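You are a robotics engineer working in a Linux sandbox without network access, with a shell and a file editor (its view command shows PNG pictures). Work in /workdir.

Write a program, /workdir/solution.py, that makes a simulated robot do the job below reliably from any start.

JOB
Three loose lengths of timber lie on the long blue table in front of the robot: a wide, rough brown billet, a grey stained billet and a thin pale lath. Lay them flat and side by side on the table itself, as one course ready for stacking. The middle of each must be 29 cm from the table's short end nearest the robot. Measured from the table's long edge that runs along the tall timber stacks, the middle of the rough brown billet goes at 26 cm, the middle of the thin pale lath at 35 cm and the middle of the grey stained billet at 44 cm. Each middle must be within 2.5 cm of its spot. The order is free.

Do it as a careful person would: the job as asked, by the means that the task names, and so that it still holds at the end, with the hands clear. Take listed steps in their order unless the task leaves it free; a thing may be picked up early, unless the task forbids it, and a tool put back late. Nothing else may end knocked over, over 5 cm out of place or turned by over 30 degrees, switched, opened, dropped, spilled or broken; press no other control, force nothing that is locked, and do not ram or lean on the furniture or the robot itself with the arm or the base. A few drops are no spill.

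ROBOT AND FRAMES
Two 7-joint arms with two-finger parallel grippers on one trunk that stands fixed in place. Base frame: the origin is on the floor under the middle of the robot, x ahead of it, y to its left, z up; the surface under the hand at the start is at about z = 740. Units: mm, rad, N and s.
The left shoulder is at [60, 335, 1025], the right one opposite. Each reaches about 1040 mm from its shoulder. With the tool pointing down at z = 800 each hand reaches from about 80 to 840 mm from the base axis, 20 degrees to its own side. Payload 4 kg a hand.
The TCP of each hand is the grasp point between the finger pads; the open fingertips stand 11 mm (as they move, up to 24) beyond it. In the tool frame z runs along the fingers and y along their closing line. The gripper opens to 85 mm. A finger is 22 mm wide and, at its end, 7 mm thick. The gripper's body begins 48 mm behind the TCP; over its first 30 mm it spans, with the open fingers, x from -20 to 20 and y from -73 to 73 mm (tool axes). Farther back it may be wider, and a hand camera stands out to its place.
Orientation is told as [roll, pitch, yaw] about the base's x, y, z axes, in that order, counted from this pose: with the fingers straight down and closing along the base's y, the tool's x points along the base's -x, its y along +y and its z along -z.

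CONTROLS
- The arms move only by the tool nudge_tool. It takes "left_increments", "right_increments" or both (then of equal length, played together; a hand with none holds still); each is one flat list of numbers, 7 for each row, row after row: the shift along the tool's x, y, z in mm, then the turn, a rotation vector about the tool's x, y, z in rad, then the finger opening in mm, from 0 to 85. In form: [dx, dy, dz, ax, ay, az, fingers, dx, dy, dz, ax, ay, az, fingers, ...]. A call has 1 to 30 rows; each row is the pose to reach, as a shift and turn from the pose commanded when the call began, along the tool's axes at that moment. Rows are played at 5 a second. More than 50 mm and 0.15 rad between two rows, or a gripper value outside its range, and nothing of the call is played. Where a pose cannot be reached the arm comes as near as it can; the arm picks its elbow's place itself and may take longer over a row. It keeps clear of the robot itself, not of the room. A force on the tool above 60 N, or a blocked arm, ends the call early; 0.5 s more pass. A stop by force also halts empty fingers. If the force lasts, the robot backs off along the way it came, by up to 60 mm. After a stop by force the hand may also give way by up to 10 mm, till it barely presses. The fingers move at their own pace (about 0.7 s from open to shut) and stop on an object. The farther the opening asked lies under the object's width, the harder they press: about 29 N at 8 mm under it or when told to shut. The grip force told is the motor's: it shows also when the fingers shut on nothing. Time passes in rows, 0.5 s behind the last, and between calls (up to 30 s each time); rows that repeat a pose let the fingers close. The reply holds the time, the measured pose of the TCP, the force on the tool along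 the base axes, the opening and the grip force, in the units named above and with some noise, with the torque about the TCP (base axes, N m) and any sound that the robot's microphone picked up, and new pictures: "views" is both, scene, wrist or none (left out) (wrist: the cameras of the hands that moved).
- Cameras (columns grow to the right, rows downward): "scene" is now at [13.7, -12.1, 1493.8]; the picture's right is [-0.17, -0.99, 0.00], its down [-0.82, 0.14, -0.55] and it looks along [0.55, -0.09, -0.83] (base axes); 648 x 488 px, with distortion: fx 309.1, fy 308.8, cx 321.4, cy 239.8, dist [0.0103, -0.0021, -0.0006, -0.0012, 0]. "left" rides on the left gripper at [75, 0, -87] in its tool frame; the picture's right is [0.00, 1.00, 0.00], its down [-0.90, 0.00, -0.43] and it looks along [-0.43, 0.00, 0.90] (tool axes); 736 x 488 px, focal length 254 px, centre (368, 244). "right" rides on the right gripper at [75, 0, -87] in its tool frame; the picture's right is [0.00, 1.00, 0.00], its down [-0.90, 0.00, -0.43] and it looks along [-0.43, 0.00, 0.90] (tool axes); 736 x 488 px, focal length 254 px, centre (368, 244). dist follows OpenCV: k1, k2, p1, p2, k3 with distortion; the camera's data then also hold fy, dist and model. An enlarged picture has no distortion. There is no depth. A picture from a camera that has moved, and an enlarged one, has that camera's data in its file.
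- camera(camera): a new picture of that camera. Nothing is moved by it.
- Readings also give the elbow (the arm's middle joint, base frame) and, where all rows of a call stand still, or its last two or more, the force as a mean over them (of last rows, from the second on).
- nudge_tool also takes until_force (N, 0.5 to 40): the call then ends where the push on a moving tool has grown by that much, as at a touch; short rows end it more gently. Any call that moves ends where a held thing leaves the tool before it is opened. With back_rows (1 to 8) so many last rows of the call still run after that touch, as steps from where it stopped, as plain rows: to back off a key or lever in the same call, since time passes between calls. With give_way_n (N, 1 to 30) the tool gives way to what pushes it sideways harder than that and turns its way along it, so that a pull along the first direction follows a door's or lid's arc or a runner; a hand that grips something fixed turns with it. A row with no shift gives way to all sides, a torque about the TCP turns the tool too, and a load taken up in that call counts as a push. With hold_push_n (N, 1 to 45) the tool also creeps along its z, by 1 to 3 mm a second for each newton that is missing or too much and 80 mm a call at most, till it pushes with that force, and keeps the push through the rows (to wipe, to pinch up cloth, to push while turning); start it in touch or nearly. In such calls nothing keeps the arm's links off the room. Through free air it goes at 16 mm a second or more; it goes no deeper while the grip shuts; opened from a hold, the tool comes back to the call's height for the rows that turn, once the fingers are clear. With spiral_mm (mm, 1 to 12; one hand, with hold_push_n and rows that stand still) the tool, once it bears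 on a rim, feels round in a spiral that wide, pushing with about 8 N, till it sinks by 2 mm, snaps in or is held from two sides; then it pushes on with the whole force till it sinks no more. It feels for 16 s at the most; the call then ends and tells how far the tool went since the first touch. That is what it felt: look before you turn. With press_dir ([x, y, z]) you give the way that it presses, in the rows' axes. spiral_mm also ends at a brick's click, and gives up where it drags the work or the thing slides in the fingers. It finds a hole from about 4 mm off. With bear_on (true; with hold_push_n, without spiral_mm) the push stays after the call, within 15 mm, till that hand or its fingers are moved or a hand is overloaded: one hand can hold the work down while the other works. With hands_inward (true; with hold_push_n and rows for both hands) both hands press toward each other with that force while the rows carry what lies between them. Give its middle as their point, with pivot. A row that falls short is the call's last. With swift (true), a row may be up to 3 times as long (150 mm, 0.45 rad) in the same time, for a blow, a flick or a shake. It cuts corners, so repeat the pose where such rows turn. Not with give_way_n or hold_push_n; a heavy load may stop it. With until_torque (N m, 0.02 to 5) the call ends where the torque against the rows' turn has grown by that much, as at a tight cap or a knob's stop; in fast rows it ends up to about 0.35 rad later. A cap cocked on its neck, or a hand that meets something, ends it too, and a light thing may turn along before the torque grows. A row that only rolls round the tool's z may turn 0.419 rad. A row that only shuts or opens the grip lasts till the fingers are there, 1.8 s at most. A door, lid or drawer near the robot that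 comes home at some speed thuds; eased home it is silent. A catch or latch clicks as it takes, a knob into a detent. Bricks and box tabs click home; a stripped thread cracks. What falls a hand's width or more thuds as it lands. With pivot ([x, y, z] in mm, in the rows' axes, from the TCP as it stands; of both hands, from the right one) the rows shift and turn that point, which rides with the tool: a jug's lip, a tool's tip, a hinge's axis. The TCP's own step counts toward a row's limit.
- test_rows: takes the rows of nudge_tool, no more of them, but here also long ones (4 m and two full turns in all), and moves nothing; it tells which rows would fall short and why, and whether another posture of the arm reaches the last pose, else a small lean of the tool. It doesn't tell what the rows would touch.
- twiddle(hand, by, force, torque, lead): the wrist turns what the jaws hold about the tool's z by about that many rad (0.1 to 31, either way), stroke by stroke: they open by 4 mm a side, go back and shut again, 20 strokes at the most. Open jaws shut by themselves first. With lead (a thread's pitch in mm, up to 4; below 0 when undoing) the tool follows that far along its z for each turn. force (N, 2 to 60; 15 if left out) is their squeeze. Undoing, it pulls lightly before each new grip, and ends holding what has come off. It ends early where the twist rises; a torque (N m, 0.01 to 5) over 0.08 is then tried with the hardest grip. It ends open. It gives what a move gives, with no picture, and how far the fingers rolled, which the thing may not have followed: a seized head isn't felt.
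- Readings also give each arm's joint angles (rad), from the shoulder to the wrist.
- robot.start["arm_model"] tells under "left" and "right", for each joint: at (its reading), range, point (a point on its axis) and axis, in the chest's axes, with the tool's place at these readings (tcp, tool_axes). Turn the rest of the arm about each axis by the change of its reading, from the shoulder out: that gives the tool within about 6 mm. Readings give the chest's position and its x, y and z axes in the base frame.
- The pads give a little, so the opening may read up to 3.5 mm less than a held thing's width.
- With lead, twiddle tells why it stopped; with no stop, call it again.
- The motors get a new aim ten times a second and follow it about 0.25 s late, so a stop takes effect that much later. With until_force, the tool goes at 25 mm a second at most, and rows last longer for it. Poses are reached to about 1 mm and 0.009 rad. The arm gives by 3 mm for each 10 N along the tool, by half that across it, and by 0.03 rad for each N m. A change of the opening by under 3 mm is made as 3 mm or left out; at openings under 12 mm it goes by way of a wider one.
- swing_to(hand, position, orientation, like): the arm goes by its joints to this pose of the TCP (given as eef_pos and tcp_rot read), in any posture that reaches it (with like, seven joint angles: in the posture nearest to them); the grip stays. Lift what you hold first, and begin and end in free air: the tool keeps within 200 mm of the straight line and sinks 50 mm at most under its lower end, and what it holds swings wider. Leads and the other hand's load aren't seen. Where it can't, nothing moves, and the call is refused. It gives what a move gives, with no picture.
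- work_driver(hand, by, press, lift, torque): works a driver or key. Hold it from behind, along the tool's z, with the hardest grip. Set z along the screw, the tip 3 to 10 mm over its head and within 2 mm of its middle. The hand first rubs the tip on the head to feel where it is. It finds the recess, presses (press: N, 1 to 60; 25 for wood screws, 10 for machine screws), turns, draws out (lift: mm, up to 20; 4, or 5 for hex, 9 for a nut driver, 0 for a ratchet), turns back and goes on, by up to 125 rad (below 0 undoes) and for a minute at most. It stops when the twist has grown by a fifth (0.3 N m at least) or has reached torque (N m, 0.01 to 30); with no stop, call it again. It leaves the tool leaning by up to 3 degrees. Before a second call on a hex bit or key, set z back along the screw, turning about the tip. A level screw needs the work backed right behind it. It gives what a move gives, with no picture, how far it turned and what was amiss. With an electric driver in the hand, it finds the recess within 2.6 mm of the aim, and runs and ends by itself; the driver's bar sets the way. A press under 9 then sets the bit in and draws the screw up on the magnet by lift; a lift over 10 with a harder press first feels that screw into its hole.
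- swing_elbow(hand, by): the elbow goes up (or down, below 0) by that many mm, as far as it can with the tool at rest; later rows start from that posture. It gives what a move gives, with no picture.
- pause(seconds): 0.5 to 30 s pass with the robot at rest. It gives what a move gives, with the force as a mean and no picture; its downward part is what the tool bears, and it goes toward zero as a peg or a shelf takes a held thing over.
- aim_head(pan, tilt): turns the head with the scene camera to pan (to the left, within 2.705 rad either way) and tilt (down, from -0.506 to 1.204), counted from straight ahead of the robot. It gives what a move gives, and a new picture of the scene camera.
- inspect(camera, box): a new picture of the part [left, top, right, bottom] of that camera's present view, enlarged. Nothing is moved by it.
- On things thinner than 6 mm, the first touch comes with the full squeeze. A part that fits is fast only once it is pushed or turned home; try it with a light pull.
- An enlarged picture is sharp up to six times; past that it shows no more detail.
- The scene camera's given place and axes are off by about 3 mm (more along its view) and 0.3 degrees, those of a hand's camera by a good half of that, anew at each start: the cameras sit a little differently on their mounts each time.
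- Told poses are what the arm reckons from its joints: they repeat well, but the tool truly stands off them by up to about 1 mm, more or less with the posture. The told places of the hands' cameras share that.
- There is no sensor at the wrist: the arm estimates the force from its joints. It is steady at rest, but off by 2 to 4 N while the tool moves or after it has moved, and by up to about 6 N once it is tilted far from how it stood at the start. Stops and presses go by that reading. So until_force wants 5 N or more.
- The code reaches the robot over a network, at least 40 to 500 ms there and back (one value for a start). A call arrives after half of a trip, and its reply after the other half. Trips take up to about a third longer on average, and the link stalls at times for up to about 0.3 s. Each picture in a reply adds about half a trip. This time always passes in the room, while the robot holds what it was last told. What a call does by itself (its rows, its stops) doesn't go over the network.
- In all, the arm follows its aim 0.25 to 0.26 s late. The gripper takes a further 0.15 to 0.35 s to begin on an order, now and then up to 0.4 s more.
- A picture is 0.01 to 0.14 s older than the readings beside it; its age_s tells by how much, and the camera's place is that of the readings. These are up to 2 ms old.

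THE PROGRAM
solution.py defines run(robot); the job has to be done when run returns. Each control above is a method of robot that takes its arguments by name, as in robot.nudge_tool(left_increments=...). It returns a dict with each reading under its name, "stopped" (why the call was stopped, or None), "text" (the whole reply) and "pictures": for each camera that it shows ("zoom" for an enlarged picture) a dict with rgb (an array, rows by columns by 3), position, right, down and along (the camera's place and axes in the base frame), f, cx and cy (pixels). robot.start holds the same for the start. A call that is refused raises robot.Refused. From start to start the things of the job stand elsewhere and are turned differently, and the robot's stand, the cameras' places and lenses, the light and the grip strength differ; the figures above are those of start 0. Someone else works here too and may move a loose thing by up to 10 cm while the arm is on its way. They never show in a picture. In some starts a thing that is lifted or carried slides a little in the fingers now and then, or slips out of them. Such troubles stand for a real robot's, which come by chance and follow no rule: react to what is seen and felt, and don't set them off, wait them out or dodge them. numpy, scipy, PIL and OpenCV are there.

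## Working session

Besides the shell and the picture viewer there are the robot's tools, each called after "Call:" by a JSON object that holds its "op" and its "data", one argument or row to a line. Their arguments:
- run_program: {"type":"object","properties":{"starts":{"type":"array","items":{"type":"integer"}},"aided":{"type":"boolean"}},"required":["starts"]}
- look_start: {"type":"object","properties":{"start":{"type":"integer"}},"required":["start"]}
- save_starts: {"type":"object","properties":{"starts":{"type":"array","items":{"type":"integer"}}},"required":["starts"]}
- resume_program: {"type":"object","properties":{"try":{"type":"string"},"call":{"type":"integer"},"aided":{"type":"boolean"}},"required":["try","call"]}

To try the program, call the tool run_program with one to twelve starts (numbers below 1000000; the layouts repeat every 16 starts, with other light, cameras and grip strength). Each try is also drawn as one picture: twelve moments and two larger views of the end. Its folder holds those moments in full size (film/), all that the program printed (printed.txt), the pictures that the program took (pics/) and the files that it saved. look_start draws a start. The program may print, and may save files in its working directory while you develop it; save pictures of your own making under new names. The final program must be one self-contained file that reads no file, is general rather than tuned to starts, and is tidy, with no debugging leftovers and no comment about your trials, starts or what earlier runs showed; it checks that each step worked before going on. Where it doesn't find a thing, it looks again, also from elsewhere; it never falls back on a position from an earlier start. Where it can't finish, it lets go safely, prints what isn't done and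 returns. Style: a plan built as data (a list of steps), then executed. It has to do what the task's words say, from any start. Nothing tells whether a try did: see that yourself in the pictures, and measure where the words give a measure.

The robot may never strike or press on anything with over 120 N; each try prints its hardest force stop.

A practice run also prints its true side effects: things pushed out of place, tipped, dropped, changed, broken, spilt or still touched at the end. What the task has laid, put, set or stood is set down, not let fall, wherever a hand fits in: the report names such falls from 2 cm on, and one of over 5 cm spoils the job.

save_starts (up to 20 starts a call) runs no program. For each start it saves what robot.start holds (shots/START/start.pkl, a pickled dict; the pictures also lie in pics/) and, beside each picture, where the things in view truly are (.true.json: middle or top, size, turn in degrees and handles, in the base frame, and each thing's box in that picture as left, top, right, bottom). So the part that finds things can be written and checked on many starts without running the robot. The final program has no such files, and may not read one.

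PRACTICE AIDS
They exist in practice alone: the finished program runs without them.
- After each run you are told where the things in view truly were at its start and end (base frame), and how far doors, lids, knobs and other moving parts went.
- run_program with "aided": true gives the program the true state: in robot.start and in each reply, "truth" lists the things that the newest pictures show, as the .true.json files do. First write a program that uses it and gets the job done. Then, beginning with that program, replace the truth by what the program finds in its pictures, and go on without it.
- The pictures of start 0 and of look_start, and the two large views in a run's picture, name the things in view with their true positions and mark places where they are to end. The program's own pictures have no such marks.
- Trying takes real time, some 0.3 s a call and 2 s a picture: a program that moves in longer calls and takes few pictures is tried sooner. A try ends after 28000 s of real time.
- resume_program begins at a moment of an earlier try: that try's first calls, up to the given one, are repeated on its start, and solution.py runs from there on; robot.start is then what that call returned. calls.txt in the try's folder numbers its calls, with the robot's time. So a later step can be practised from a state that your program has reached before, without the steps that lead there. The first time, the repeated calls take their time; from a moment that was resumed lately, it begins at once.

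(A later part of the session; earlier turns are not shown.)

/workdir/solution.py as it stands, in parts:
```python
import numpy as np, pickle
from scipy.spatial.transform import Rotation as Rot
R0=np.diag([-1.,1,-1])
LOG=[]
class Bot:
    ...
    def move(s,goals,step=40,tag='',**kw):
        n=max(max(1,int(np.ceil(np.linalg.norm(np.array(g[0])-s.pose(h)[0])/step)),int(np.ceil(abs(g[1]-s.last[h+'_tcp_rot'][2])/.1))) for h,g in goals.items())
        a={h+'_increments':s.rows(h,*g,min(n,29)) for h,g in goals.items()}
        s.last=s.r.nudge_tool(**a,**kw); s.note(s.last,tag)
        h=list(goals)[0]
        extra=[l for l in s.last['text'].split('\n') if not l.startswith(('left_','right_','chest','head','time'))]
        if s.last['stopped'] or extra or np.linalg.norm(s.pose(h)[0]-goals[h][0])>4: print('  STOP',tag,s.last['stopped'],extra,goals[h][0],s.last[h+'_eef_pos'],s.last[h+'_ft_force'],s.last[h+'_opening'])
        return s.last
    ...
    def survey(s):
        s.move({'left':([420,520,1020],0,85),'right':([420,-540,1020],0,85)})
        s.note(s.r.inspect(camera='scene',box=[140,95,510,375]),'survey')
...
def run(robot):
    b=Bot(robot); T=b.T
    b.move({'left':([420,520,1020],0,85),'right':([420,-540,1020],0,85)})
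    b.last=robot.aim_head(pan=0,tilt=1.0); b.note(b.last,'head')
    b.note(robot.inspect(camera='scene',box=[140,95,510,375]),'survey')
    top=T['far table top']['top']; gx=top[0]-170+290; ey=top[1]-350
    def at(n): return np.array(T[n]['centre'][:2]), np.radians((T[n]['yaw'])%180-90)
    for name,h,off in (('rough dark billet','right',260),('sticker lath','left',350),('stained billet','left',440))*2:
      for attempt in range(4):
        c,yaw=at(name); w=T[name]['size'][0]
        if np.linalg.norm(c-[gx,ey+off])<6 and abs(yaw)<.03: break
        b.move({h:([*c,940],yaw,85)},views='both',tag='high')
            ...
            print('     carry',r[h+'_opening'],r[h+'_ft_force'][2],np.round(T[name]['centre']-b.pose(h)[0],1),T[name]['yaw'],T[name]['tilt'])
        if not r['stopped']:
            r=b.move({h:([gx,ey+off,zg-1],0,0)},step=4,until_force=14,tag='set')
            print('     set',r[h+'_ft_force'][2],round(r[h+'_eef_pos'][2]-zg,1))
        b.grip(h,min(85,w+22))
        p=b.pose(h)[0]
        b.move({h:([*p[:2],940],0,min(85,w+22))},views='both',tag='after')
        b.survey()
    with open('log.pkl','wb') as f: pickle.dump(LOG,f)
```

Call:
{"op": "run_program", "data": {
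  "starts": [1,2,3,4,5,13],
  "aided": true
}}

```text
start 1: the program ran to its end; ended at 78 s after 36 calls; force stops 0; side effects: none; picture: runs/003_start1/film.png
truly, at the start (base frame, mm): rough dark billet middle [451.0, -235.0, 751.0], turned 90.0 degrees; far table top top [420.0, 20.0, 740.0], turned 90.0 degrees; sticker lath middle [444.0, 192.0, 750.0], turned 90.0 degrees; stained billet middle [486.0, 328.0, 752.0], turned 90.0 degrees
truly, at the end (base frame, mm): rough dark billet middle [540.0, -71.0, 751.0], turned 90.0 degrees; far table top top [420.0, 20.0, 740.0], turned 90.0 degrees; sticker lath middle [541.0, 20.0, 750.0], turned 90.0 degrees; stained billet middle [540.0, 109.0, 752.0], turned 90.0 degrees
0.0, np.float64(798.1536088872735)] [539.8, 19.9, 797.7] [-0.1, 0.3, -0.5] 30.0
     carry 30.0 -0.5 [  0.2   0.1 -19.7] 90.0 0
  STOP set None ["left joints allow a turn about the tool's z of: [1.222, -6.283]"] [540.0, 20.0, np.float64(765.1536088872735)] [540.6, 19.6, 769.0] [-1.3, 0.9, 6.1] 30.0
     set 6.1 2.8
  CHANGE after sticker lath [540.0, 20.0, 778.0] -> [541.0, 20.0, 750.0] 90.0 0
  STOP after None ["left joints allow a turn about the tool's z of: [1.047, -6.109]"] [np.float64(540.7), np.float64(19.6), 940] [540.6, 19.5, 936.3] [-1.1, -0.8, -0.1] 52.4
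  STOP  None ["left joints allow a turn about the tool's z of: [0.524, -6.283]", "right joints allow a turn about the tool's z of: [6.283, -0.524]"] [420, 520, 1020] [420.1, 520.1, 1022.1] [0.5, -0.3, -0.2] 85.2
  STOP high None ["left joints allow a turn about the tool's z of: [1.047, -6.283]"] [np.float64(486.0), np.float64(328.0), 940] [485.0, 327.1, 939.4] [-0.1, 0.9, -0.6] 85.2
  STOP low None ["left joints allow a turn about the tool's z of: [1.047, -6.283]"] [np.float64(486.0), np.float64(328.0), 805] [486.5, 328.4, 805.1] [-0.4, -0.3, 0.1] 72.4
  STOP down None ["left joints allow a turn about the tool's z of: [1.047, -6.283]"] [np.float64(486.0), np.float64(328.0), np.float64(763.6220177428105)] [486.3, 327.9, 763.5] [-0.5, 0.6, 0.1] 72.4
  STOP lift None ["left joints allow a turn about the tool's z of: [1.047, -6.283]"] [np.float64(486.0), np.float64(328.0), np.float64(795.6220177428105)] [486.0, 327.6, 796.2] [-0.8, 0.8, -3.9] 50.0
stained billet gap 268.0 open 50.0 26.1 f 0.3 -3.9 lift [  0.   -0.6 -12.2] 90.0 0
  STOP carry None ["left joints allow a turn about the tool's z of: [1.222, -6.283]"] [540.0, 110.0, np.float64(795.6220177428105)] [540.6, 110.4, 793.9] [-0.6, 0.3, -3.6] 50.0
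     carry 50.0 -3.6 [ -0.6  -0.4 -11.9] 90.0 0
  STOP set None ["left joints allow a turn about the tool's z of: [1.222, -6.283]"] [540.0, 110.0, np.float64(762.6220177428105)] [540.5, 110.2, 763.9] [-0.6, 0.1, -2.2] 50.0
     set -2.2 0.3
  CHANGE after stained billet [540.0, 110.0, 782.0] -> [540.0, 109.0, 752.0] 90.0 0
  STOP after None ["left joints allow a turn about the tool's z of: [1.047, -6.283]"] [np.float64(540.6), np.float64(110.1), 940] [540.2, 110.9, 940.3] [0.2, 0.8, 0.0] 72.8
  STOP  None ["left joints allow a turn about the tool's z of: [0.524, -6.283]", "right joints allow a turn about the tool's z of: [6.283, -0.524]"] [420, 520, 1020] [418.2, 519.5, 1019.7] [-0.6, -0.6, -1.0] 85.2

start 2: the program ran to its end; ended at 71 s after 36 calls; force stops 0; side effects: none; picture: runs/003_start2/film.png
truly, at the start (base frame, mm): rough dark billet middle [485.0, -147.0, 751.0], turned 90.0 degrees; far table top top [420.0, 20.0, 740.0], turned 90.0 degrees; sticker lath middle [426.0, 174.0, 750.0], turned 90.0 degrees; stained billet middle [528.0, 313.0, 752.0], turned 90.0 degrees
truly, at the end (base frame, mm): rough dark billet middle [540.0, -70.0, 751.0], turned 90.0 degrees; far table top top [420.0, 20.0, 740.0], turned 90.0 degrees; sticker lath middle [540.0, 21.0, 750.0], turned 90.0 degrees; stained billet middle [540.0, 111.0, 752.0], turned 90.0 degrees
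40.0, 20.0, np.float64(798.1536088872735)] [540.0, 19.7, 798.1] [-1.3, 1.3, -0.5] 29.9
     carry 29.9 -0.5 [ -1.    0.3 -16.1] 90.0 0
  STOP set None ["left joints allow a turn about the tool's z of: [6.283, 0.0]"] [540.0, 20.0, np.float64(765.1536088872735)] [540.5, 20.4, 766.1] [-1.9, 0.2, 2.0] 29.9
     set 2.0 -0.1
  CHANGE after sticker lath [539.0, 20.0, 782.0] -> [540.0, 21.0, 750.0] 90.0 0
  STOP after None ["left joints allow a turn about the tool's z of: [6.283, 0.0]"] [np.float64(540.5), np.float64(20.4), 940] [540.1, 20.4, 939.6] [-0.6, 2.1, -0.4] 52.5
  STOP  None ["left joints allow a turn about the tool's z of: [5.585, -1.396]", "right joints allow a turn about the tool's z of: [6.283, -0.524]"] [420, 520, 1020] [420.9, 520.6, 1018.8] [-0.6, 3.0, -0.1] 85.3
  STOP high None ["left joints allow a turn about the tool's z of: [6.283, -0.873]"] [np.float64(528.0), np.float64(313.0), 940] [529.2, 312.5, 939.4] [-1.6, 2.1, -1.0] 85.3
  STOP low None ["left joints allow a turn about the tool's z of: [6.283, -0.873]"] [np.float64(528.0), np.float64(313.0), 805] [527.7, 313.5, 804.9] [-1.5, 1.2, -1.1] 72.3
  STOP down None ["left joints allow a turn about the tool's z of: [6.283, -0.873]"] [np.float64(528.0), np.float64(313.0), np.float64(763.6220177428105)] [528.4, 313.7, 763.8] [-0.8, 0.9, -0.5] 72.3
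  STOP lift None ["left joints allow a turn about the tool's z of: [6.283, -0.873]"] [np.float64(528.0), np.float64(313.0), np.float64(795.6220177428105)] [527.4, 312.8, 795.3] [-1.5, 1.0, -3.4] 49.9
stained billet gap 252.0 open 49.9 19.9 f -0.9 -3.4 lift [ -0.4   0.2 -12.3] 90.0 0
  STOP carry None ["left joints allow a turn about the tool's z of: [6.283, -0.349]"] [540.0, 110.0, np.float64(795.6220177428105)] [540.3, 109.9, 794.9] [-0.7, 1.0, -4.1] 49.9
     carry 49.9 -4.1 [ -0.3   1.1 -12.9] 90.0 1
  STOP set None ["left joints allow a turn about the tool's z of: [6.283, -0.349]"] [540.0, 110.0, np.float64(762.6220177428105)] [540.2, 110.3, 764.5] [-1.4, 1.4, 3.0] 49.9
     set 3.0 0.9
  CHANGE after stained billet [540.0, 111.0, 782.0] -> [540.0, 111.0, 752.0] 90.0 0
  STOP after None ["left joints allow a turn about the tool's z of: [6.283, -0.175]"] [np.float64(540.2), np.float64(110.3), 940] [539.4, 110.1, 938.2] [-1.2, 1.5, -0.7] 72.8
  STOP  None ["left joints allow a turn about the tool's z of: [5.76, -1.396]", "right joints allow a turn about the tool's z of: [6.283, -0.524]"] [420, 520, 1020] [419.6, 520.1, 1021.6] [-0.2, 1.4, 0.0] 85.3

start 3: the program ran to its end; ended at 85 s after 36 calls; force stops 0; side effects: none; picture: runs/003_start3/film.png
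truly, at the start (base frame, mm): rough dark billet middle [559.0, -281.0, 751.0], turned 90.0 degrees; far table top top [420.0, 20.0, 740.0], turned 90.0 degrees; sticker lath middle [561.0, 231.0, 750.0], turned 90.0 degrees; stained billet middle [465.0, 320.0, 752.0], turned 90.0 degrees
truly, at the end (base frame, mm): rough dark billet middle [541.0, -70.0, 751.0], turned 90.0 degrees; far table top top [420.0, 20.0, 740.0], turned 90.0 degrees; sticker lath middle [540.0, 20.0, 750.0], turned 90.0 degrees; stained billet middle [539.0, 110.0, 752.0], turned 90.0 degrees
0.0, 20.0, np.float64(798.1536088872735)] [539.9, 19.8, 798.9] [0.5, 0.1, -0.8] 30.1
     carry 30.1 -0.8 [ -0.9  -0.8 -15.9] 90.0 0
  STOP set None ["left joints allow a turn about the tool's z of: [1.222, -6.283]"] [540.0, 20.0, np.float64(765.1536088872735)] [540.5, 20.1, 766.3] [-0.2, -0.5, 1.9] 30.1
     set 1.9 0.1
  CHANGE after sticker lath [539.0, 19.0, 783.0] -> [540.0, 20.0, 750.0] 90.0 0
  STOP after None ["left joints allow a turn about the tool's z of: [1.047, -6.109]"] [np.float64(540.4), np.float64(20.1), 940] [541.0, 20.7, 940.6] [-0.1, 0.6, 0.6] 52.4
  STOP  None ["left joints allow a turn about the tool's z of: [0.524, -6.283]", "right joints allow a turn about the tool's z of: [6.283, -0.524]"] [420, 520, 1020] [418.3, 519.0, 1017.8] [-0.6, 0.5, 0.7] 85.1
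  STOP high None ["left joints allow a turn about the tool's z of: [1.047, -6.283]"] [np.float64(465.0), np.float64(320.0), 940] [464.5, 321.0, 940.5] [-0.7, -1.1, 0.2] 85.1
  STOP low None ["left joints allow a turn about the tool's z of: [1.047, -6.283]"] [np.float64(465.0), np.float64(320.0), 805] [463.8, 319.5, 805.0] [0.3, 0.8, 0.7] 72.4
  STOP down None ["left joints allow a turn about the tool's z of: [1.047, -6.283]"] [np.float64(465.0), np.float64(320.0), np.float64(763.6220177428105)] [464.7, 320.0, 763.9] [-0.8, 0.6, 0.9] 72.4
  STOP lift None ["left joints allow a turn about the tool's z of: [1.047, -6.283]"] [np.float64(465.0), np.float64(320.0), np.float64(795.6220177428105)] [464.7, 319.4, 794.5] [0.6, 0.0, -2.9] 50.0
stained billet gap 260.0 open 50.0 26.4 f 4.2 -2.9 lift [ -0.7  -0.4 -12.5] 90.0 1
  STOP carry None ["left joints allow a turn about the tool's z of: [1.222, -6.283]"] [540.0, 110.0, np.float64(795.6220177428105)] [539.7, 110.0, 796.4] [-0.1, 0.5, -3.1] 50.0
     carry 50.0 -3.1 [ -0.7   0.  -12.4] 90.0 0
  STOP set None ["left joints allow a turn about the tool's z of: [1.222, -6.283]"] [540.0, 110.0, np.float64(762.6220177428105)] [539.7, 109.9, 764.2] [-1.3, -0.1, -0.1] 50.0
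     set -0.1 0.6
  CHANGE after stained billet [539.0, 110.0, 784.0] -> [539.0, 110.0, 752.0] 90.0 0
  STOP after None ["left joints allow a turn about the tool's z of: [1.047, -6.283]"] [np.float64(539.8), np.float64(110.1), 940] [540.3, 109.6, 940.7] [-1.3, 0.0, 1.6] 72.7
  STOP  None ["left joints allow a turn about the tool's z of: [0.524, -6.283]", "right joints allow a turn about the tool's z of: [6.283, -0.524]"] [420, 520, 1020] [417.7, 519.1, 1019.2] [-0.8, 1.2, 0.3] 85.1

start 4: the program ran to its end; ended at 73 s after 36 calls; force stops 0; side effects: none; picture: runs/003_start4/film.png
truly, at the start (base frame, mm): rough dark billet middle [526.0, -335.0, 751.0], turned 90.0 degrees; far table top top [420.0, -80.0, 740.0], turned 90.0 degrees; sticker lath middle [557.0, 44.0, 750.0], turned 90.0 degrees; stained billet middle [574.0, 206.0, 752.0], turned 90.0 degrees
truly, at the end (base frame, mm): rough dark billet middle [541.0, -170.0, 751.0], turned 90.0 degrees; far table top top [420.0, -80.0, 740.0], turned 90.0 degrees; sticker lath middle [541.0, -79.0, 750.0], turned 90.0 degrees; stained billet middle [541.0, 10.0, 752.0], turned 90.0 degrees
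, -80.0, np.float64(798.1536088872735)] [538.9, -79.8, 798.1] [0.1, 0.3, -3.4] 30.0
     carry 30.0 -3.4 [  0.1  -0.2 -16.1] 90.0 0
  STOP set None ["left joints allow a turn about the tool's z of: [1.222, -5.934]"] [540.0, -80.0, np.float64(765.1536088872735)] [540.5, -79.9, 766.6] [-1.0, 1.3, -1.4] 30.0
     set -1.4 0.4
  CHANGE after sticker lath [539.0, -80.0, 782.0] -> [541.0, -79.0, 750.0] 90.0 0
  STOP after None ["left joints allow a turn about the tool's z of: [1.047, -5.585]"] [np.float64(540.5), np.float64(-79.8), 940] [540.7, -79.8, 938.9] [-0.1, -0.5, -1.8] 52.1
  STOP  None ["left joints allow a turn about the tool's z of: [0.524, -6.283]", "right joints allow a turn about the tool's z of: [1.571, -5.76]"] [420, 520, 1020] [420.6, 520.8, 1018.9] [-0.7, 0.9, -2.0] 85.1
  STOP high None ["left joints allow a turn about the tool's z of: [0.873, -6.283]"] [np.float64(574.0), np.float64(206.0), 940] [575.3, 205.5, 939.6] [-0.1, 0.9, -1.1] 85.1
  STOP low None ["left joints allow a turn about the tool's z of: [1.047, -6.283]"] [np.float64(574.0), np.float64(206.0), 805] [574.3, 206.7, 805.6] [-0.7, 1.8, -1.3] 72.6
  STOP down None ["left joints allow a turn about the tool's z of: [1.047, -6.283]"] [np.float64(574.0), np.float64(206.0), np.float64(763.6220177428105)] [573.6, 206.3, 763.4] [-0.5, 0.8, -2.0] 72.6
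  STOP lift None ["left joints allow a turn about the tool's z of: [1.047, -6.283]"] [np.float64(574.0), np.float64(206.0), np.float64(795.6220177428105)] [574.7, 205.1, 795.5] [-0.3, 0.5, -6.6] 50.2
stained billet gap 245.0 open 50.2 43.2 f -2.2 -6.6 lift [  0.3  -0.1 -11.5] 90.0 0
  STOP carry None ["left joints allow a turn about the tool's z of: [1.222, -6.283]"] [540.0, 10.0, np.float64(795.6220177428105)] [539.8, 9.9, 795.4] [0.6, 0.7, -5.4] 50.2
     carry 50.2 -5.4 [  0.2   0.1 -14.4] 90.0 0
  STOP set None ["left joints allow a turn about the tool's z of: [1.222, -6.283]"] [540.0, 10.0, np.float64(762.6220177428105)] [540.9, 10.0, 766.2] [-2.3, 0.6, 0.9] 50.2
     set 0.9 2.6
  CHANGE after stained billet [540.0, 10.0, 781.0] -> [541.0, 10.0, 752.0] 90.0 0
  STOP after None ["left joints allow a turn about the tool's z of: [1.047, -6.109]"] [np.float64(541.0), np.float64(10.0), 940] [540.6, 10.3, 936.9] [0.5, -0.5, -1.5] 72.6
  STOP  None ["left joints allow a turn about the tool's z of: [0.524, -6.283]", "right joints allow a turn about the tool's z of: [1.571, -5.76]"] [420, 520, 1020] [422.0, 519.6, 1022.3] [0.0, 0.9, -1.1] 85.1

start 5: the program ran to its end; ended at 81 s after 36 calls; force stops 0; side effects: none; picture: runs/003_start5/film.png
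truly, at the start (base frame, mm): rough dark billet middle [546.0, -299.0, 751.0], turned 90.0 degrees; far table top top [470.0, 20.0, 740.0], turned 90.0 degrees; sticker lath middle [748.0, 200.0, 750.0], turned 90.0 degrees; stained billet middle [626.0, 328.0, 752.0], turned 90.0 degrees
truly, at the end (base frame, mm): rough dark billet middle [590.0, -70.0, 751.0], turned 90.0 degrees; far table top top [470.0, 20.0, 740.0], turned 90.0 degrees; sticker lath middle [590.0, 21.0, 750.0], turned 90.0 degrees; stained billet middle [591.0, 111.0, 752.0], turned 90.0 degrees
 20.0, np.float64(798.1536088872735)] [590.5, 20.4, 798.6] [-1.4, 2.0, -0.2] 30.0
     carry 30.0 -0.2 [  0.5   0.6 -16.6] 90.0 0
  STOP set None ["left joints allow a turn about the tool's z of: [1.047, -6.109]"] [590.0, 20.0, np.float64(765.1536088872735)] [590.1, 20.5, 766.4] [-2.7, -0.6, 3.0] 30.0
     set 3.0 0.2
  CHANGE after sticker lath [591.0, 21.0, 782.0] -> [590.0, 21.0, 750.0] 90.0 0
  STOP after None ["left joints allow a turn about the tool's z of: [0.873, -5.76]"] [np.float64(590.0), np.float64(20.4), 940] [589.7, 19.7, 939.0] [-3.1, 1.8, 1.0] 52.4
  STOP  None ["left joints allow a turn about the tool's z of: [0.524, -6.283]", "right joints allow a turn about the tool's z of: [6.283, -0.524]"] [420, 520, 1020] [418.6, 520.1, 1021.0] [-1.1, -0.6, 1.8] 85.2
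  STOP high None ["left joints allow a turn about the tool's z of: [0.524, -6.283]"] [np.float64(626.0), np.float64(328.0), 940] [627.3, 327.7, 939.5] [-1.2, 1.5, 1.6] 85.2
  STOP low None ["left joints allow a turn about the tool's z of: [0.698, -6.283]"] [np.float64(626.0), np.float64(328.0), 805] [625.9, 328.1, 805.4] [-1.8, -0.1, 0.7] 72.4
  STOP down None ["left joints allow a turn about the tool's z of: [0.698, -6.283]"] [np.float64(626.0), np.float64(328.0), np.float64(763.6220177428105)] [626.1, 328.6, 763.3] [-1.9, 0.5, 1.8] 72.4
  STOP lift None ["left joints allow a turn about the tool's z of: [0.698, -6.283]"] [np.float64(626.0), np.float64(328.0), np.float64(795.6220177428105)] [626.0, 328.3, 795.0] [-0.4, 0.9, -4.6] 50.1
stained billet gap 267.0 open 50.1 36.0 f 2.7 -4.6 lift [  0.   -0.3 -12. ] 90.0 0
  STOP carry None ["left joints allow a turn about the tool's z of: [1.047, -6.283]"] [590.0, 110.0, np.float64(795.6220177428105)] [590.2, 109.8, 796.2] [-1.8, -0.8, -3.0] 50.1
     carry 50.1 -3.0 [ -0.2   0.2 -11.2] 90.0 0
  STOP set None ["left joints allow a turn about the tool's z of: [1.047, -6.283]"] [590.0, 110.0, np.float64(762.6220177428105)] [590.8, 110.6, 763.5] [-1.5, 1.8, 3.0] 50.1
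     set 3.0 -0.1
  CHANGE after stained billet [590.0, 110.0, 785.0] -> [591.0, 111.0, 752.0] 90.0 0
  STOP after None ["left joints allow a turn about the tool's z of: [0.873, -6.283]"] [np.float64(590.6), np.float64(110.1), 940] [590.7, 110.3, 940.7] [-2.7, -0.4, 1.4] 72.4
  STOP  None ["left joints allow a turn about the tool's z of: [0.524, -6.283]", "right joints allow a turn about the tool's z of: [6.283, -0.524]"] [420, 520, 1020] [421.8, 520.2, 1020.6] [-2.4, -1.4, 1.8] 85.2

start 13: the program ran to its end; ended at 97 s after 36 calls; force stops 0; side effects: none; picture: runs/003_start13/film.png
truly, at the start (base frame, mm): rough dark billet middle [471.0, -146.0, 751.0], turned 90.0 degrees; far table top top [420.0, -30.0, 740.0], turned 90.0 degrees; sticker lath middle [494.0, 204.0, 750.0], turned 90.0 degrees; stained billet middle [429.0, 260.0, 752.0], turned 90.0 degrees
truly, at the end (base frame, mm): rough dark billet middle [541.0, -120.0, 751.0], turned 90.0 degrees; far table top top [420.0, -30.0, 740.0], turned 90.0 degrees; sticker lath middle [539.0, -30.0, 750.0], turned 90.0 degrees; stained billet middle [540.0, 60.0, 752.0], turned 90.0 degrees
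  STOP set None ["left joints allow a turn about the tool's z of: [6.109, 0.0]"] [540.0, -30.0, np.float64(765.1536088872735)] [540.4, -30.0, 769.4] [-0.7, 2.0, 9.4] 30.0
     set 9.4 3.2
  CHANGE after sticker lath [537.0, -30.0, 778.0] -> [539.0, -30.0, 750.0] 90.0 0
  STOP after None ['left hand out of reach, approached as far as the arm can: row 1 (row 1: joint 7 at its end (1 is at the shoulder); short by 20.0 mm and 0.017 rad)', "left joints allow a turn about the tool's z of: [6.109, 0.0]"] [np.float64(540.4), np.float64(-30.0), 940] [538.4, -31.7, 778.9] [0.5, 1.6, 2.0] 52.4
  STOP  None ["left joints allow a turn about the tool's z of: [5.585, -1.571]", "right joints allow a turn about the tool's z of: [6.283, -0.524]"] [420, 520, 1020] [420.1, 520.8, 1020.8] [0.6, 1.0, 1.8] 85.3
  STOP high None ["left joints allow a turn about the tool's z of: [6.283, -1.047]"] [np.float64(429.0), np.float64(261.0), 940] [429.5, 260.4, 939.5] [0.6, 0.3, 1.7] 85.3
  STOP low None ["left joints allow a turn about the tool's z of: [6.283, -1.047]"] [np.float64(429.0), np.float64(261.0), 805] [429.6, 261.2, 805.1] [0.2, 2.0, 2.6] 72.4
  STOP down None ["left joints allow a turn about the tool's z of: [6.283, -1.047]"] [np.float64(429.0), np.float64(261.0), np.float64(763.6220177428105)] [428.7, 260.8, 763.8] [0.3, 1.3, 2.6] 72.4
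  STOP lift None ["left joints allow a turn about the tool's z of: [6.283, -1.047]"] [np.float64(429.0), np.float64(261.0), np.float64(795.6220177428105)] [428.7, 260.7, 795.1] [0.3, -0.1, -2.0] 50.0
stained billet gap 251.0 open 50.0 25.1 f 2.8 -2.0 lift [  0.3   0.3 -12.1] 90.0 1
  STOP carry None ["left joints allow a turn about the tool's z of: [6.283, -0.175]"] [540.0, 60.0, np.float64(795.6220177428105)] [540.7, 59.3, 795.3] [-1.0, 2.0, -2.2] 50.0
     carry 50.0 -2.2 [ -0.7  -0.3 -15.3] 90.0 1
  STOP set None ["left joints allow a turn about the tool's z of: [5.934, -0.175]"] [540.0, 60.0, np.float64(762.6220177428105)] [540.4, 60.3, 767.5] [-2.5, 0.9, 7.1] 50.0
     set 7.1 3.9
  CHANGE after stained billet [540.0, 59.0, 780.0] -> [540.0, 60.0, 752.0] 90.0 0
  STOP after None ["left joints allow a turn about the tool's z of: [6.283, -0.175]"] [np.float64(540.4), np.float64(60.4), 940] [540.2, 61.1, 936.7] [0.1, 0.8, 1.3] 72.9
  STOP  None ["left joints allow a turn about the tool's z of: [5.585, -1.396]", "right joints allow a turn about the tool's z of: [6.283, -0.524]"] [420, 520, 1020] [421.1, 520.4, 1020.7] [-1.4, 0.6, 2.7] 85.3
```

```bash
cd /workdir; for s in 1 2 3 4 5 13; do echo == $s; grep -v 'None \["[lr][a-z]* joints allow' runs/003_start$s/printed.txt | grep -v 'CHANGE after' | cut -c1-200 | grep -v ' set '; done; python3 -c "
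import pickle,numpy as np
for s in (1,2,13):
    L=pickle.load(open(f'runs/003_start{s}/log.pkl','rb'))
    print(s)
    for e in L:
        if e['tag'] in('start','head') or (e['tag'] in('high','carry','after') and abs(e['read']['left_eef_pos'][1])<450): print(' ',e['tag'],e['read']['left_joint angles'],e['read']['left_elbow'],e['read']['left_eef_pos'])
for s in range(16):
    r=pickle.load(open(f'shots/{s}/start.pkl','rb')); print(s,r['left_joint angles'],r['right_joint angles'])
"
```

```text
== 1
rough dark billet gap 379.5 open 65.6 26.0 f 0.4 -6.6 lift [  0.3   0.2 -10. ] 90.0 0
     carry 65.6 -4.6 [  0.4   0.1 -10. ] 90.0 0
sticker lath gap 96.0 open 30.0 25.9 f 0.1 -2.3 lift [  0.5  -0.2 -16.3] 90.0 0
     carry 30.0 -0.5 [  0.2   0.1 -19.7] 90.0 0
stained billet gap 268.0 open 50.0 26.1 f 0.3 -3.9 lift [  0.   -0.6 -12.2] 90.0 0
     carry 50.0 -3.6 [ -0.6  -0.4 -11.9] 90.0 0
== 2
rough dark billet gap 273.5 open 65.3 19.6 f -1.7 -6.8 lift [ 0.6  0.3 -9.4] 90.0 0
     carry 65.3 -6.2 [-0.2  0.1 -9.5] 90.0 0
sticker lath gap 99.0 open 29.9 20.4 f 2.2 -3.1 lift [ -1.1   0.  -15.7] 90.0 1
     carry 29.9 -0.5 [ -1.    0.3 -16.1] 90.0 0
stained billet gap 252.0 open 49.9 19.9 f -0.9 -3.4 lift [ -0.4   0.2 -12.3] 90.0 0
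     carry 49.9 -4.1 [ -0.3   1.1 -12.9] 90.0 1
== 3
rough dark billet gap 464.5 open 65.2 27.2 f 1.8 -6.7 lift [  0.2  -0.2 -13.5] 90.0 0
     carry 65.2 -3.6 [ -0.2  -0.3 -13.3] 90.0 0
sticker lath gap 49.0 open 30.1 26.5 f 1.8 -1.0 lift [ -0.2  -0.1 -16.9] 90.0 0
     carry 30.1 -0.8 [ -0.9  -0.8 -15.9] 90.0 0
stained billet gap 260.0 open 50.0 26.4 f 4.2 -2.9 lift [ -0.7  -0.4 -12.5] 90.0 1
     carry 50.0 -3.1 [ -0.7   0.  -12.4] 90.0 0
== 4
rough dark billet gap 331.5 open 65.4 43.5 f 0.1 -4.9 lift [ 0.7 -0.2 -9.3] 90.0 0
     carry 65.4 -7.3 [ 0.1  0.1 -9.3] 90.0 0
sticker lath gap 122.0 open 30.0 44.3 f -1.5 -2.4 lift [  0.    0.3 -16.2] 90.0 0
     carry 30.0 -3.4 [  0.1  -0.2 -16.1] 90.0 0
stained billet gap 245.0 open 50.2 43.2 f -2.2 -6.6 lift [  0.3  -0.1 -11.5] 90.0 0
     carry 50.2 -5.4 [  0.2   0.1 -14.4] 90.0 0
== 5
rough dark billet gap 451.5 open 65.3 35.4 f 0.6 -6.1 lift [-0.2 -0.1 -9.2] 90.0 0
     carry 65.3 -4.4 [-0.2 -0.1 -9.5] 90.0 0
sticker lath gap 88.0 open 30.0 36.1 f 3.7 0.0 lift [  0.    0.6 -16.9] 90.0 0
     carry 30.0 -0.2 [  0.5   0.6 -16.6] 90.0 0
stained billet gap 267.0 open 50.1 36.0 f 2.7 -4.6 lift [  0.   -0.3 -12. ] 90.0 0
     carry 50.1 -3.0 [ -0.2   0.2 -11.2] 90.0 0
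== 13
rough dark billet gap 302.5 open 65.1 24.4 f 4.9 -4.5 lift [ 0.3  0.1 -9.9] 90.0 0
     carry 65.1 -5.9 [  0.2   0.2 -16.4] 90.0 0
sticker lath gap 16.0 open 30.0 24.4 f 2.1 0.7 lift [ -1.3  -0.3 -16.3] 90.0 0
     carry 30.0 0.1 [ -1.7   0.  -19.3] 90.0 0
  STOP after None ['left hand out of reach, approached as far as the arm can: row 1 (row 1: joint 7 at its end (1 is at the shoulder); short by 20.0 mm and 0.017 rad)', "left joints allow a turn about
stained billet gap 251.0 open 50.0 25.1 f 2.8 -2.0 lift [  0.3   0.3 -12.1] 90.0 1
     carry 50.0 -2.2 [ -0.7  -0.3 -15.3] 90.0 1
1
  start [-0.471, 0.548, -1.045, 1.595, 0.49, 1.285, 2.487] [247.1, 435.0, 1386.9] [484.1, 246.9, 991.4]
  head [-1.323, 0.717, -1.515, 1.607, 0.719, 1.508, 2.908] [116.1, 597.0, 1346.2] [420.1, 519.8, 1020.4]
  high [-0.414, 0.675, -1.227, 1.763, 0.681, 1.213, 2.129] [293.1, 443.0, 1356.9] [444.9, 192.0, 939.5]
  carry [0.127, 1.093, -0.962, 1.332, 0.908, 1.175, 1.976] [428.8, 291.0, 1222.9] [539.8, 19.9, 797.7]
  after [0.131, 0.927, -1.045, 1.159, 0.771, 1.442, 2.079] [392.1, 294.9, 1282.0] [540.6, 19.5, 936.3]
  high [-0.745, 0.764, -1.304, 1.71, 0.768, 1.292, 2.416] [264.1, 532.0, 1332.8] [485.0, 327.1, 939.4]
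  carry [-0.093, 1.07, -1.028, 1.51, 0.979, 1.136, 2.0] [423.9, 372.1, 1231.8] [540.6, 110.4, 793.9]
  after [-0.12, 0.89, -1.159, 1.337, 0.796, 1.412, 2.142] [379.9, 378.1, 1294.0] [540.2, 110.9, 940.3]
2
  start [0.534, 0.531, 0.89, 1.564, -0.429, 1.251, -2.717] [250.9, 225.9, 1385.1] [525.1, 342.4, 974.7]
  head [0.222, 0.351, 0.979, 1.662, -0.304, 1.292, -2.327] [208.0, 305.0, 1417.9] [420.0, 520.2, 1020.0]
  high [1.203, 0.531, 1.185, 1.848, -0.543, 1.145, -2.967] [147.1, 129.9, 1384.9] [425.8, 173.6, 940.4]
  carry [1.084, 1.098, 1.091, 1.377, -0.984, 1.253, -3.061] [243.9, 1.0, 1210.9] [540.0, 19.7, 798.1]
  after [1.134, 1.059, 1.475, 1.213, -1.058, 1.662, -3.063] [226.1, -1.0, 1225.2] [540.1, 20.4, 939.6]
  high [0.794, 0.885, 1.471, 1.614, -0.881, 1.47, -2.398] [299.1, 102.9, 1287.1] [529.2, 312.5, 939.4]
  carry [1.058, 1.152, 1.281, 1.56, -1.127, 1.311, -2.756] [259.1, -2.0, 1190.2] [540.3, 109.9, 794.9]
  after [1.068, 0.942, 1.391, 1.403, -0.925, 1.527, -2.878] [235.0, 33.9, 1267.0] [539.4, 110.1, 938.2]
13
  start [0.515, 0.51, 0.838, 1.517, -0.386, 1.29, -2.775] [246.1, 234.1, 1389.8] [528.6, 336.4, 990.0]
  head [0.188, 0.339, 0.927, 1.658, -0.281, 1.286, -2.353] [204.1, 310.9, 1420.1] [420.0, 519.7, 1020.1]
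  high [0.876, 0.553, 0.918, 1.677, -0.473, 1.152, -2.976] [209.9, 161.9, 1379.9] [492.9, 204.2, 939.9]
  carry [1.192, 1.461, 1.698, 1.262, -1.504, 1.721, -3.056] [227.0, -55.0, 1065.1] [538.7, -30.0, 797.3]
  after [1.192, 1.461, 1.635, 1.258, -1.482, 1.667, -3.058] [226.0, -55.0, 1065.0] [538.4, -31.7, 778.9]
  high [1.079, 1.093, 1.923, 1.918, -0.993, 1.703, -2.176] [250.1, 4.9, 1212.9] [429.5, 260.4, 939.5]
  carry [1.14, 1.393, 1.611, 1.466, -1.398, 1.634, -2.808] [245.2, -41.9, 1093.1] [540.7, 59.3, 795.3]
  after [1.117, 1.18, 1.721, 1.311, -1.223, 1.805, -2.876] [242.9, -16.2, 1179.0] [540.2, 61.1, 936.7]
0 [-0.058, 0.6, -0.707, 1.433, 0.396, 1.253, 2.456] [-0.525, 0.806, -1.194, 1.464, 0.752, 1.379, 2.442]
1 [-0.471, 0.548, -1.045, 1.595, 0.49, 1.285, 2.487] [-0.246, 0.679, -0.846, 1.457, 0.522, 1.241, 2.484]
2 [0.534, 0.531, 0.89, 1.564, -0.429, 1.251, -2.717] [0.164, 0.635, -0.522, 1.299, 0.312, 1.286, 2.454]
3 [-0.264, 0.386, -0.667, 1.487, 0.239, 1.353, 2.719] [0.01, 0.564, -0.654, 1.297, 0.337, 1.389, 2.492]
4 [-0.017, 0.62, -0.644, 1.477, 0.387, 1.175, 2.454] [0.529, 0.773, 1.169, 1.478, -0.716, 1.363, -2.457]
5 [-0.391, 0.604, -1.07, 1.524, 0.538, 1.333, 2.41] [0.061, 0.389, -0.637, 1.484, 0.234, 1.346, 2.426]
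6 [-0.389, 0.599, -1.028, 1.571, 0.531, 1.276, 2.423] [-0.319, 0.574, -0.988, 1.466, 0.482, 1.361, 2.447]
7 [0.023, 0.527, -0.595, 1.283, 0.288, 1.415, 2.543] [-0.464, 0.644, -1.011, 1.522, 0.555, 1.286, 2.527]
8 [-0.112, 0.473, -0.634, 1.421, 0.281, 1.339, 2.608] [-0.059, 0.616, -0.738, 1.419, 0.419, 1.267, 2.429]
9 [-0.152, 0.522, -0.696, 1.506, 0.346, 1.239, 2.55] [-0.213, 0.581, -0.817, 1.539, 0.442, 1.213, 2.466]
10 [-0.51, 0.841, -1.229, 1.407, 0.791, 1.431, 2.431] [-0.236, 0.532, -0.876, 1.395, 0.407, 1.401, 2.501]
11 [-0.489, 0.667, -0.969, 1.515, 0.565, 1.258, 2.585] [0.002, 0.565, -0.627, 1.377, 0.33, 1.302, 2.503]
12 [-0.614, 0.583, -1.222, 1.625, 0.562, 1.339, 2.452] [0.133, 0.396, -0.585, 1.417, 0.218, 1.393, 2.423]
13 [0.515, 0.51, 0.838, 1.517, -0.386, 1.29, -2.775] [0.009, 0.531, -0.62, 1.281, 0.302, 1.422, 2.534]
14 [-0.407, 0.663, -0.923, 1.543, 0.552, 1.213, 2.529] [0.101, 0.653, -0.586, 1.374, 0.367, 1.222, 2.424]
15 [-0.162, 0.562, -0.792, 1.449, 0.407, 1.299, 2.478] [-0.307, 0.782, -0.97, 1.309, 0.635, 1.368, 2.499]
```

```bash
cd /workdir; python3 -c "
import pickle,numpy as np
for s in (1,2,3,4,5,13):
    L=pickle.load(open(f'runs/003_start{s}/log.pkl','rb'))
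    for n in ('rough dark billet','sticker lath','stained billet'):
        seq=[]
        for e in L:
            c=e['truth'][n]['centre']
            if not seq or np.linalg.norm(np.subtract(seq[-1][1],c))>2: seq.append((e['tag'],[int(v) for v in c]))
        print(s,n[:7],seq)
"
python3 - <<'EOF'
import re
s=open('/workdir/solution.py').read()
s=s.replace("import numpy as np, pickle\n","import numpy as np, pickle\nOUT=[]\ndef print(*a): OUT.append(' '.join(str(x) for x in a))\n")
s=s.replace("if not l.startswith(('left_','right_','chest','head','time'))]","if not l.startswith(('left_','right_','chest','head','time')) and 'joints allow' not in l]")
s=s.replace("[420,520,1020]","[450,450,1000]").replace("[420,-540,1020]","[450,-460,1000]")
s=s.replace("    b.last=robot.aim_head","""    for h,y in (('left',450),('right',-460)):
        if b.last[h+'_joint angles'][2]>0:
            b.last=robot.swing_to(hand=h,position=[450,y,1000],orientation=[0,0,0],like=[-1.1,.7,-1.4,1.6,.7,1.45,2.75]); print('swing',b.last['time'],b.last['stopped'],b.last[h+'_joint angles'],b.last[h+'_eef_pos'],b.last[h+'_ft_force'])
    b.last=robot.aim_head""")
s=s.replace("    with open('log.pkl'","    open('out.txt','w').write('\\n'.join(OUT)+'\\n')\n    with open('log.pkl'")
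open('/workdir/solution.py','w').write(s)
EOF
```

```text
1 rough d [('start', [451, -235, 751]), ('lift', [451, -235, 782]), ('carry', [541, -70, 781]), ('after', [540, -71, 751])]
1 sticker [('start', [444, 192, 750]), ('lift', [445, 192, 783]), ('carry', [540, 20, 778]), ('after', [541, 20, 750])]
1 stained [('start', [486, 328, 752]), ('lift', [486, 327, 784]), ('carry', [540, 110, 782]), ('after', [540, 109, 752])]
2 rough d [('start', [485, -147, 751]), ('lift', [486, -147, 783]), ('carry', [540, -70, 783]), ('after', [540, -70, 751])]
2 sticker [('start', [426, 174, 750]), ('lift', [425, 174, 783]), ('carry', [539, 20, 782]), ('after', [540, 21, 750])]
2 stained [('start', [528, 313, 752]), ('lift', [527, 313, 783]), ('carry', [540, 111, 782]), ('after', [540, 111, 752])]
3 rough d [('start', [559, -281, 751]), ('lift', [559, -282, 778]), ('carry', [540, -69, 780]), ('after', [541, -70, 751])]
3 sticker [('start', [561, 231, 750]), ('lift', [561, 231, 781]), ('carry', [539, 19, 783]), ('after', [540, 20, 750])]
3 stained [('start', [465, 320, 752]), ('lift', [464, 319, 782]), ('carry', [539, 110, 784]), ('after', [539, 110, 752])]
4 rough d [('start', [526, -335, 751]), ('lift', [527, -335, 783]), ('carry', [540, -170, 783]), ('after', [541, -170, 751])]
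4 sticker [('start', [557, 44, 750]), ('lift', [558, 44, 782]), ('carry', [539, -80, 782]), ('after', [541, -79, 750])]
4 stained [('start', [574, 206, 752]), ('lift', [575, 205, 784]), ('carry', [540, 10, 781]), ('after', [541, 10, 752])]
5 rough d [('start', [546, -299, 751]), ('lift', [546, -299, 783]), ('carry', [590, -70, 784]), ('after', [590, -70, 751])]
5 sticker [('start', [748, 200, 750]), ('lift', [748, 200, 781]), ('carry', [591, 21, 782]), ('after', [590, 21, 750])]
5 stained [('start', [626, 328, 752]), ('lift', [626, 328, 783]), ('carry', [590, 110, 785]), ('after', [591, 111, 752])]
13 rough d [('start', [471, -146, 751]), ('lift', [471, -146, 782]), ('carry', [540, -120, 776]), ('after', [541, -120, 751])]
13 sticker [('start', [494, 204, 750]), ('lift', [493, 204, 782]), ('carry', [537, -30, 778]), ('after', [539, -30, 750])]
13 stained [('start', [429, 260, 752]), ('lift', [429, 261, 783]), ('carry', [540, 59, 780]), ('after', [540, 60, 752])]
```

Call:
{"op": "run_program", "data": {
  "starts": [6,7,8,9,10,11,12,14,15,18,20,29],
  "aided": true
}}

```text
start 6: the program ran to its end; ended at 74 s after 36 calls; force stops 0; side effects: none; picture: runs/004_start6/film.png
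truly, at the start (base frame, mm): rough dark billet middle [603.0, -329.0, 751.0], turned 90.0 degrees; far table top top [470.0, -30.0, 740.0], turned 90.0 degrees; sticker lath middle [532.0, 179.0, 750.0], turned 90.0 degrees; stained billet middle [606.0, 275.0, 752.0], turned 90.0 degrees
truly, at the end (base frame, mm): rough dark billet middle [591.0, -121.0, 751.0], turned 90.0 degrees; far table top top [470.0, -30.0, 740.0], turned 90.0 degrees; sticker lath middle [590.0, -30.0, 750.0], turned 90.0 degrees; stained billet middle [590.0, 60.0, 752.0], turned 90.0 degrees

start 7: the program ran to its end; ended at 88 s after 36 calls; force stops 0; side effects: none; picture: runs/004_start7/film.png
truly, at the start (base frame, mm): rough dark billet middle [451.0, -178.0, 751.0], turned 90.0 degrees; far table top top [420.0, -80.0, 740.0], turned 90.0 degrees; sticker lath middle [483.0, 6.0, 750.0], turned 90.0 degrees; stained billet middle [535.0, 223.0, 752.0], turned 90.0 degrees
truly, at the end (base frame, mm): rough dark billet middle [539.0, -170.0, 751.0], turned 91.0 degrees; far table top top [420.0, -80.0, 740.0], turned 90.0 degrees; sticker lath middle [540.0, -79.0, 750.0], turned 90.0 degrees; stained billet middle [540.0, 10.0, 752.0], turned 90.0 degrees

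start 8: the program ran to its end; ended at 69 s after 36 calls; force stops 0; side effects: none; picture: runs/004_start8/film.png
truly, at the start (base frame, mm): rough dark billet middle [529.0, -245.0, 751.0], turned 90.0 degrees; far table top top [420.0, -30.0, 740.0], turned 90.0 degrees; sticker lath middle [506.0, 145.0, 750.0], turned 90.0 degrees; stained billet middle [578.0, 273.0, 752.0], turned 90.0 degrees
truly, at the end (base frame, mm): rough dark billet middle [541.0, -120.0, 751.0], turned 90.0 degrees; far table top top [420.0, -30.0, 740.0], turned 90.0 degrees; sticker lath middle [539.0, -30.0, 750.0], turned 90.0 degrees; stained billet middle [540.0, 60.0, 752.0], turned 90.0 degrees

start 9: the program ran to its end; ended at 91 s after 36 calls; force stops 0; side effects: none; picture: runs/004_start9/film.png
truly, at the start (base frame, mm): rough dark billet middle [485.0, -208.0, 751.0], turned 90.0 degrees; far table top top [420.0, -30.0, 740.0], turned 90.0 degrees; sticker lath middle [547.0, 124.0, 750.0], turned 90.0 degrees; stained billet middle [505.0, 266.0, 752.0], turned 90.0 degrees
truly, at the end (base frame, mm): rough dark billet middle [540.0, -119.0, 751.0], turned 90.0 degrees; far table top top [420.0, -30.0, 740.0], turned 90.0 degrees; sticker lath middle [540.0, -30.0, 750.0], turned 90.0 degrees; stained billet middle [541.0, 60.0, 752.0], turned 90.0 degrees

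start 10: the program ran to its end; ended at 66 s after 36 calls; force stops 0; side effects: none; picture: runs/004_start10/film.png
truly, at the start (base frame, mm): rough dark billet middle [470.0, -274.0, 751.0], turned 90.0 degrees; far table top top [370.0, -30.0, 740.0], turned 90.0 degrees; sticker lath middle [505.0, 181.0, 750.0], turned 90.0 degrees; stained billet middle [498.0, 279.0, 752.0], turned 90.0 degrees
truly, at the end (base frame, mm): rough dark billet middle [490.0, -120.0, 751.0], turned 90.0 degrees; far table top top [370.0, -30.0, 740.0], turned 90.0 degrees; sticker lath middle [491.0, -30.0, 750.0], turned 90.0 degrees; stained billet middle [490.0, 60.0, 752.0], turned 90.0 degrees

start 11: the program ran to its end; ended at 78 s after 36 calls; force stops 0; side effects: none; picture: runs/004_start11/film.png
truly, at the start (base frame, mm): rough dark billet middle [566.0, -209.0, 751.0], turned 90.0 degrees; far table top top [420.0, -30.0, 740.0], turned 90.0 degrees; sticker lath middle [525.0, 164.0, 750.0], turned 90.0 degrees; stained billet middle [482.0, 269.0, 752.0], turned 90.0 degrees
truly, at the end (base frame, mm): rough dark billet middle [541.0, -120.0, 751.0], turned 90.0 degrees; far table top top [420.0, -30.0, 740.0], turned 90.0 degrees; sticker lath middle [541.0, -30.0, 750.0], turned 90.0 degrees; stained billet middle [540.0, 60.0, 752.0], turned 90.0 degrees

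start 12: the program ran to its end; ended at 72 s after 36 calls; force stops 0; side effects: none; picture: runs/004_start12/film.png
truly, at the start (base frame, mm): rough dark billet middle [529.0, -273.0, 751.0], turned 90.0 degrees; far table top top [420.0, 20.0, 740.0], turned 90.0 degrees; sticker lath middle [578.0, 152.0, 750.0], turned 90.0 degrees; stained billet middle [474.0, 315.0, 752.0], turned 90.0 degrees
truly, at the end (base frame, mm): rough dark billet middle [540.0, -70.0, 751.0], turned 90.0 degrees; far table top top [420.0, 20.0, 740.0], turned 90.0 degrees; sticker lath middle [540.0, 20.0, 750.0], turned 90.0 degrees; stained billet middle [540.0, 109.0, 752.0], turned 90.0 degrees

start 14: the program ran to its end; ended at 70 s after 36 calls; force stops 0; side effects: none; picture: runs/004_start14/film.png
truly, at the start (base frame, mm): rough dark billet middle [605.0, -214.0, 751.0], turned 90.0 degrees; far table top top [470.0, 20.0, 740.0], turned 90.0 degrees; sticker lath middle [586.0, 235.0, 750.0], turned 90.0 degrees; stained billet middle [485.0, 312.0, 752.0], turned 90.0 degrees
truly, at the end (base frame, mm): rough dark billet middle [590.0, -70.0, 751.0], turned 90.0 degrees; far table top top [470.0, 20.0, 740.0], turned 90.0 degrees; sticker lath middle [589.0, 19.0, 750.0], turned 90.0 degrees; stained billet middle [591.0, 110.0, 752.0], turned 90.0 degrees

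start 15: the program ran to its end; ended at 74 s after 36 calls; force stops 0; side effects: none; picture: runs/004_start15/film.png
truly, at the start (base frame, mm): rough dark billet middle [526.0, -323.0, 751.0], turned 90.0 degrees; far table top top [420.0, -30.0, 740.0], turned 90.0 degrees; sticker lath middle [567.0, 113.0, 750.0], turned 90.0 degrees; stained billet middle [431.0, 267.0, 752.0], turned 90.0 degrees
truly, at the end (base frame, mm): rough dark billet middle [540.0, -120.0, 751.0], turned 90.0 degrees; far table top top [420.0, -30.0, 740.0], turned 90.0 degrees; sticker lath middle [541.0, -30.0, 750.0], turned 90.0 degrees; stained billet middle [540.0, 59.0, 752.0], turned 90.0 degrees

start 18: the program ran to its end; ended at 81 s after 36 calls; force stops 0; side effects: none; picture: runs/004_start18/film.png
truly, at the start (base frame, mm): rough dark billet middle [485.0, -147.0, 751.0], turned 90.0 degrees; far table top top [420.0, 20.0, 740.0], turned 90.0 degrees; sticker lath middle [426.0, 174.0, 750.0], turned 90.0 degrees; stained billet middle [528.0, 313.0, 752.0], turned 90.0 degrees
truly, at the end (base frame, mm): rough dark billet middle [540.0, -71.0, 751.0], turned 90.0 degrees; far table top top [420.0, 20.0, 740.0], turned 90.0 degrees; sticker lath middle [539.0, 20.0, 750.0], turned 90.0 degrees; stained billet middle [540.0, 110.0, 752.0], turned 90.0 degrees

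start 20: the program ran to its end; ended at 92 s after 37 calls; force stops 0; side effects: none; picture: runs/004_start20/film.png
truly, at the start (base frame, mm): rough dark billet middle [526.0, -335.0, 751.0], turned 90.0 degrees; far table top top [420.0, -80.0, 740.0], turned 90.0 degrees; sticker lath middle [557.0, 44.0, 750.0], turned 90.0 degrees; stained billet middle [574.0, 206.0, 752.0], turned 90.0 degrees
truly, at the end (base frame, mm): rough dark billet middle [540.0, -170.0, 751.0], turned 90.0 degrees; far table top top [420.0, -80.0, 740.0], turned 90.0 degrees; sticker lath middle [541.0, -81.0, 750.0], turned 90.0 degrees; stained billet middle [540.0, 10.0, 752.0], turned 90.0 degrees

start 29: the program ran to its end; ended at 86 s after 37 calls; force stops 0; side effects: none; picture: runs/004_start29/film.png
truly, at the start (base frame, mm): rough dark billet middle [471.0, -146.0, 751.0], turned 90.0 degrees; far table top top [420.0, -30.0, 740.0], turned 90.0 degrees; sticker lath middle [494.0, 204.0, 750.0], turned 90.0 degrees; stained billet middle [429.0, 260.0, 752.0], turned 90.0 degrees
truly, at the end (base frame, mm): rough dark billet middle [541.0, -121.0, 751.0], turned 90.0 degrees; far table top top [420.0, -30.0, 740.0], turned 90.0 degrees; sticker lath middle [539.0, -30.0, 750.0], turned 90.0 degrees; stained billet middle [540.0, 60.0, 752.0], turned 90.0 degrees
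```

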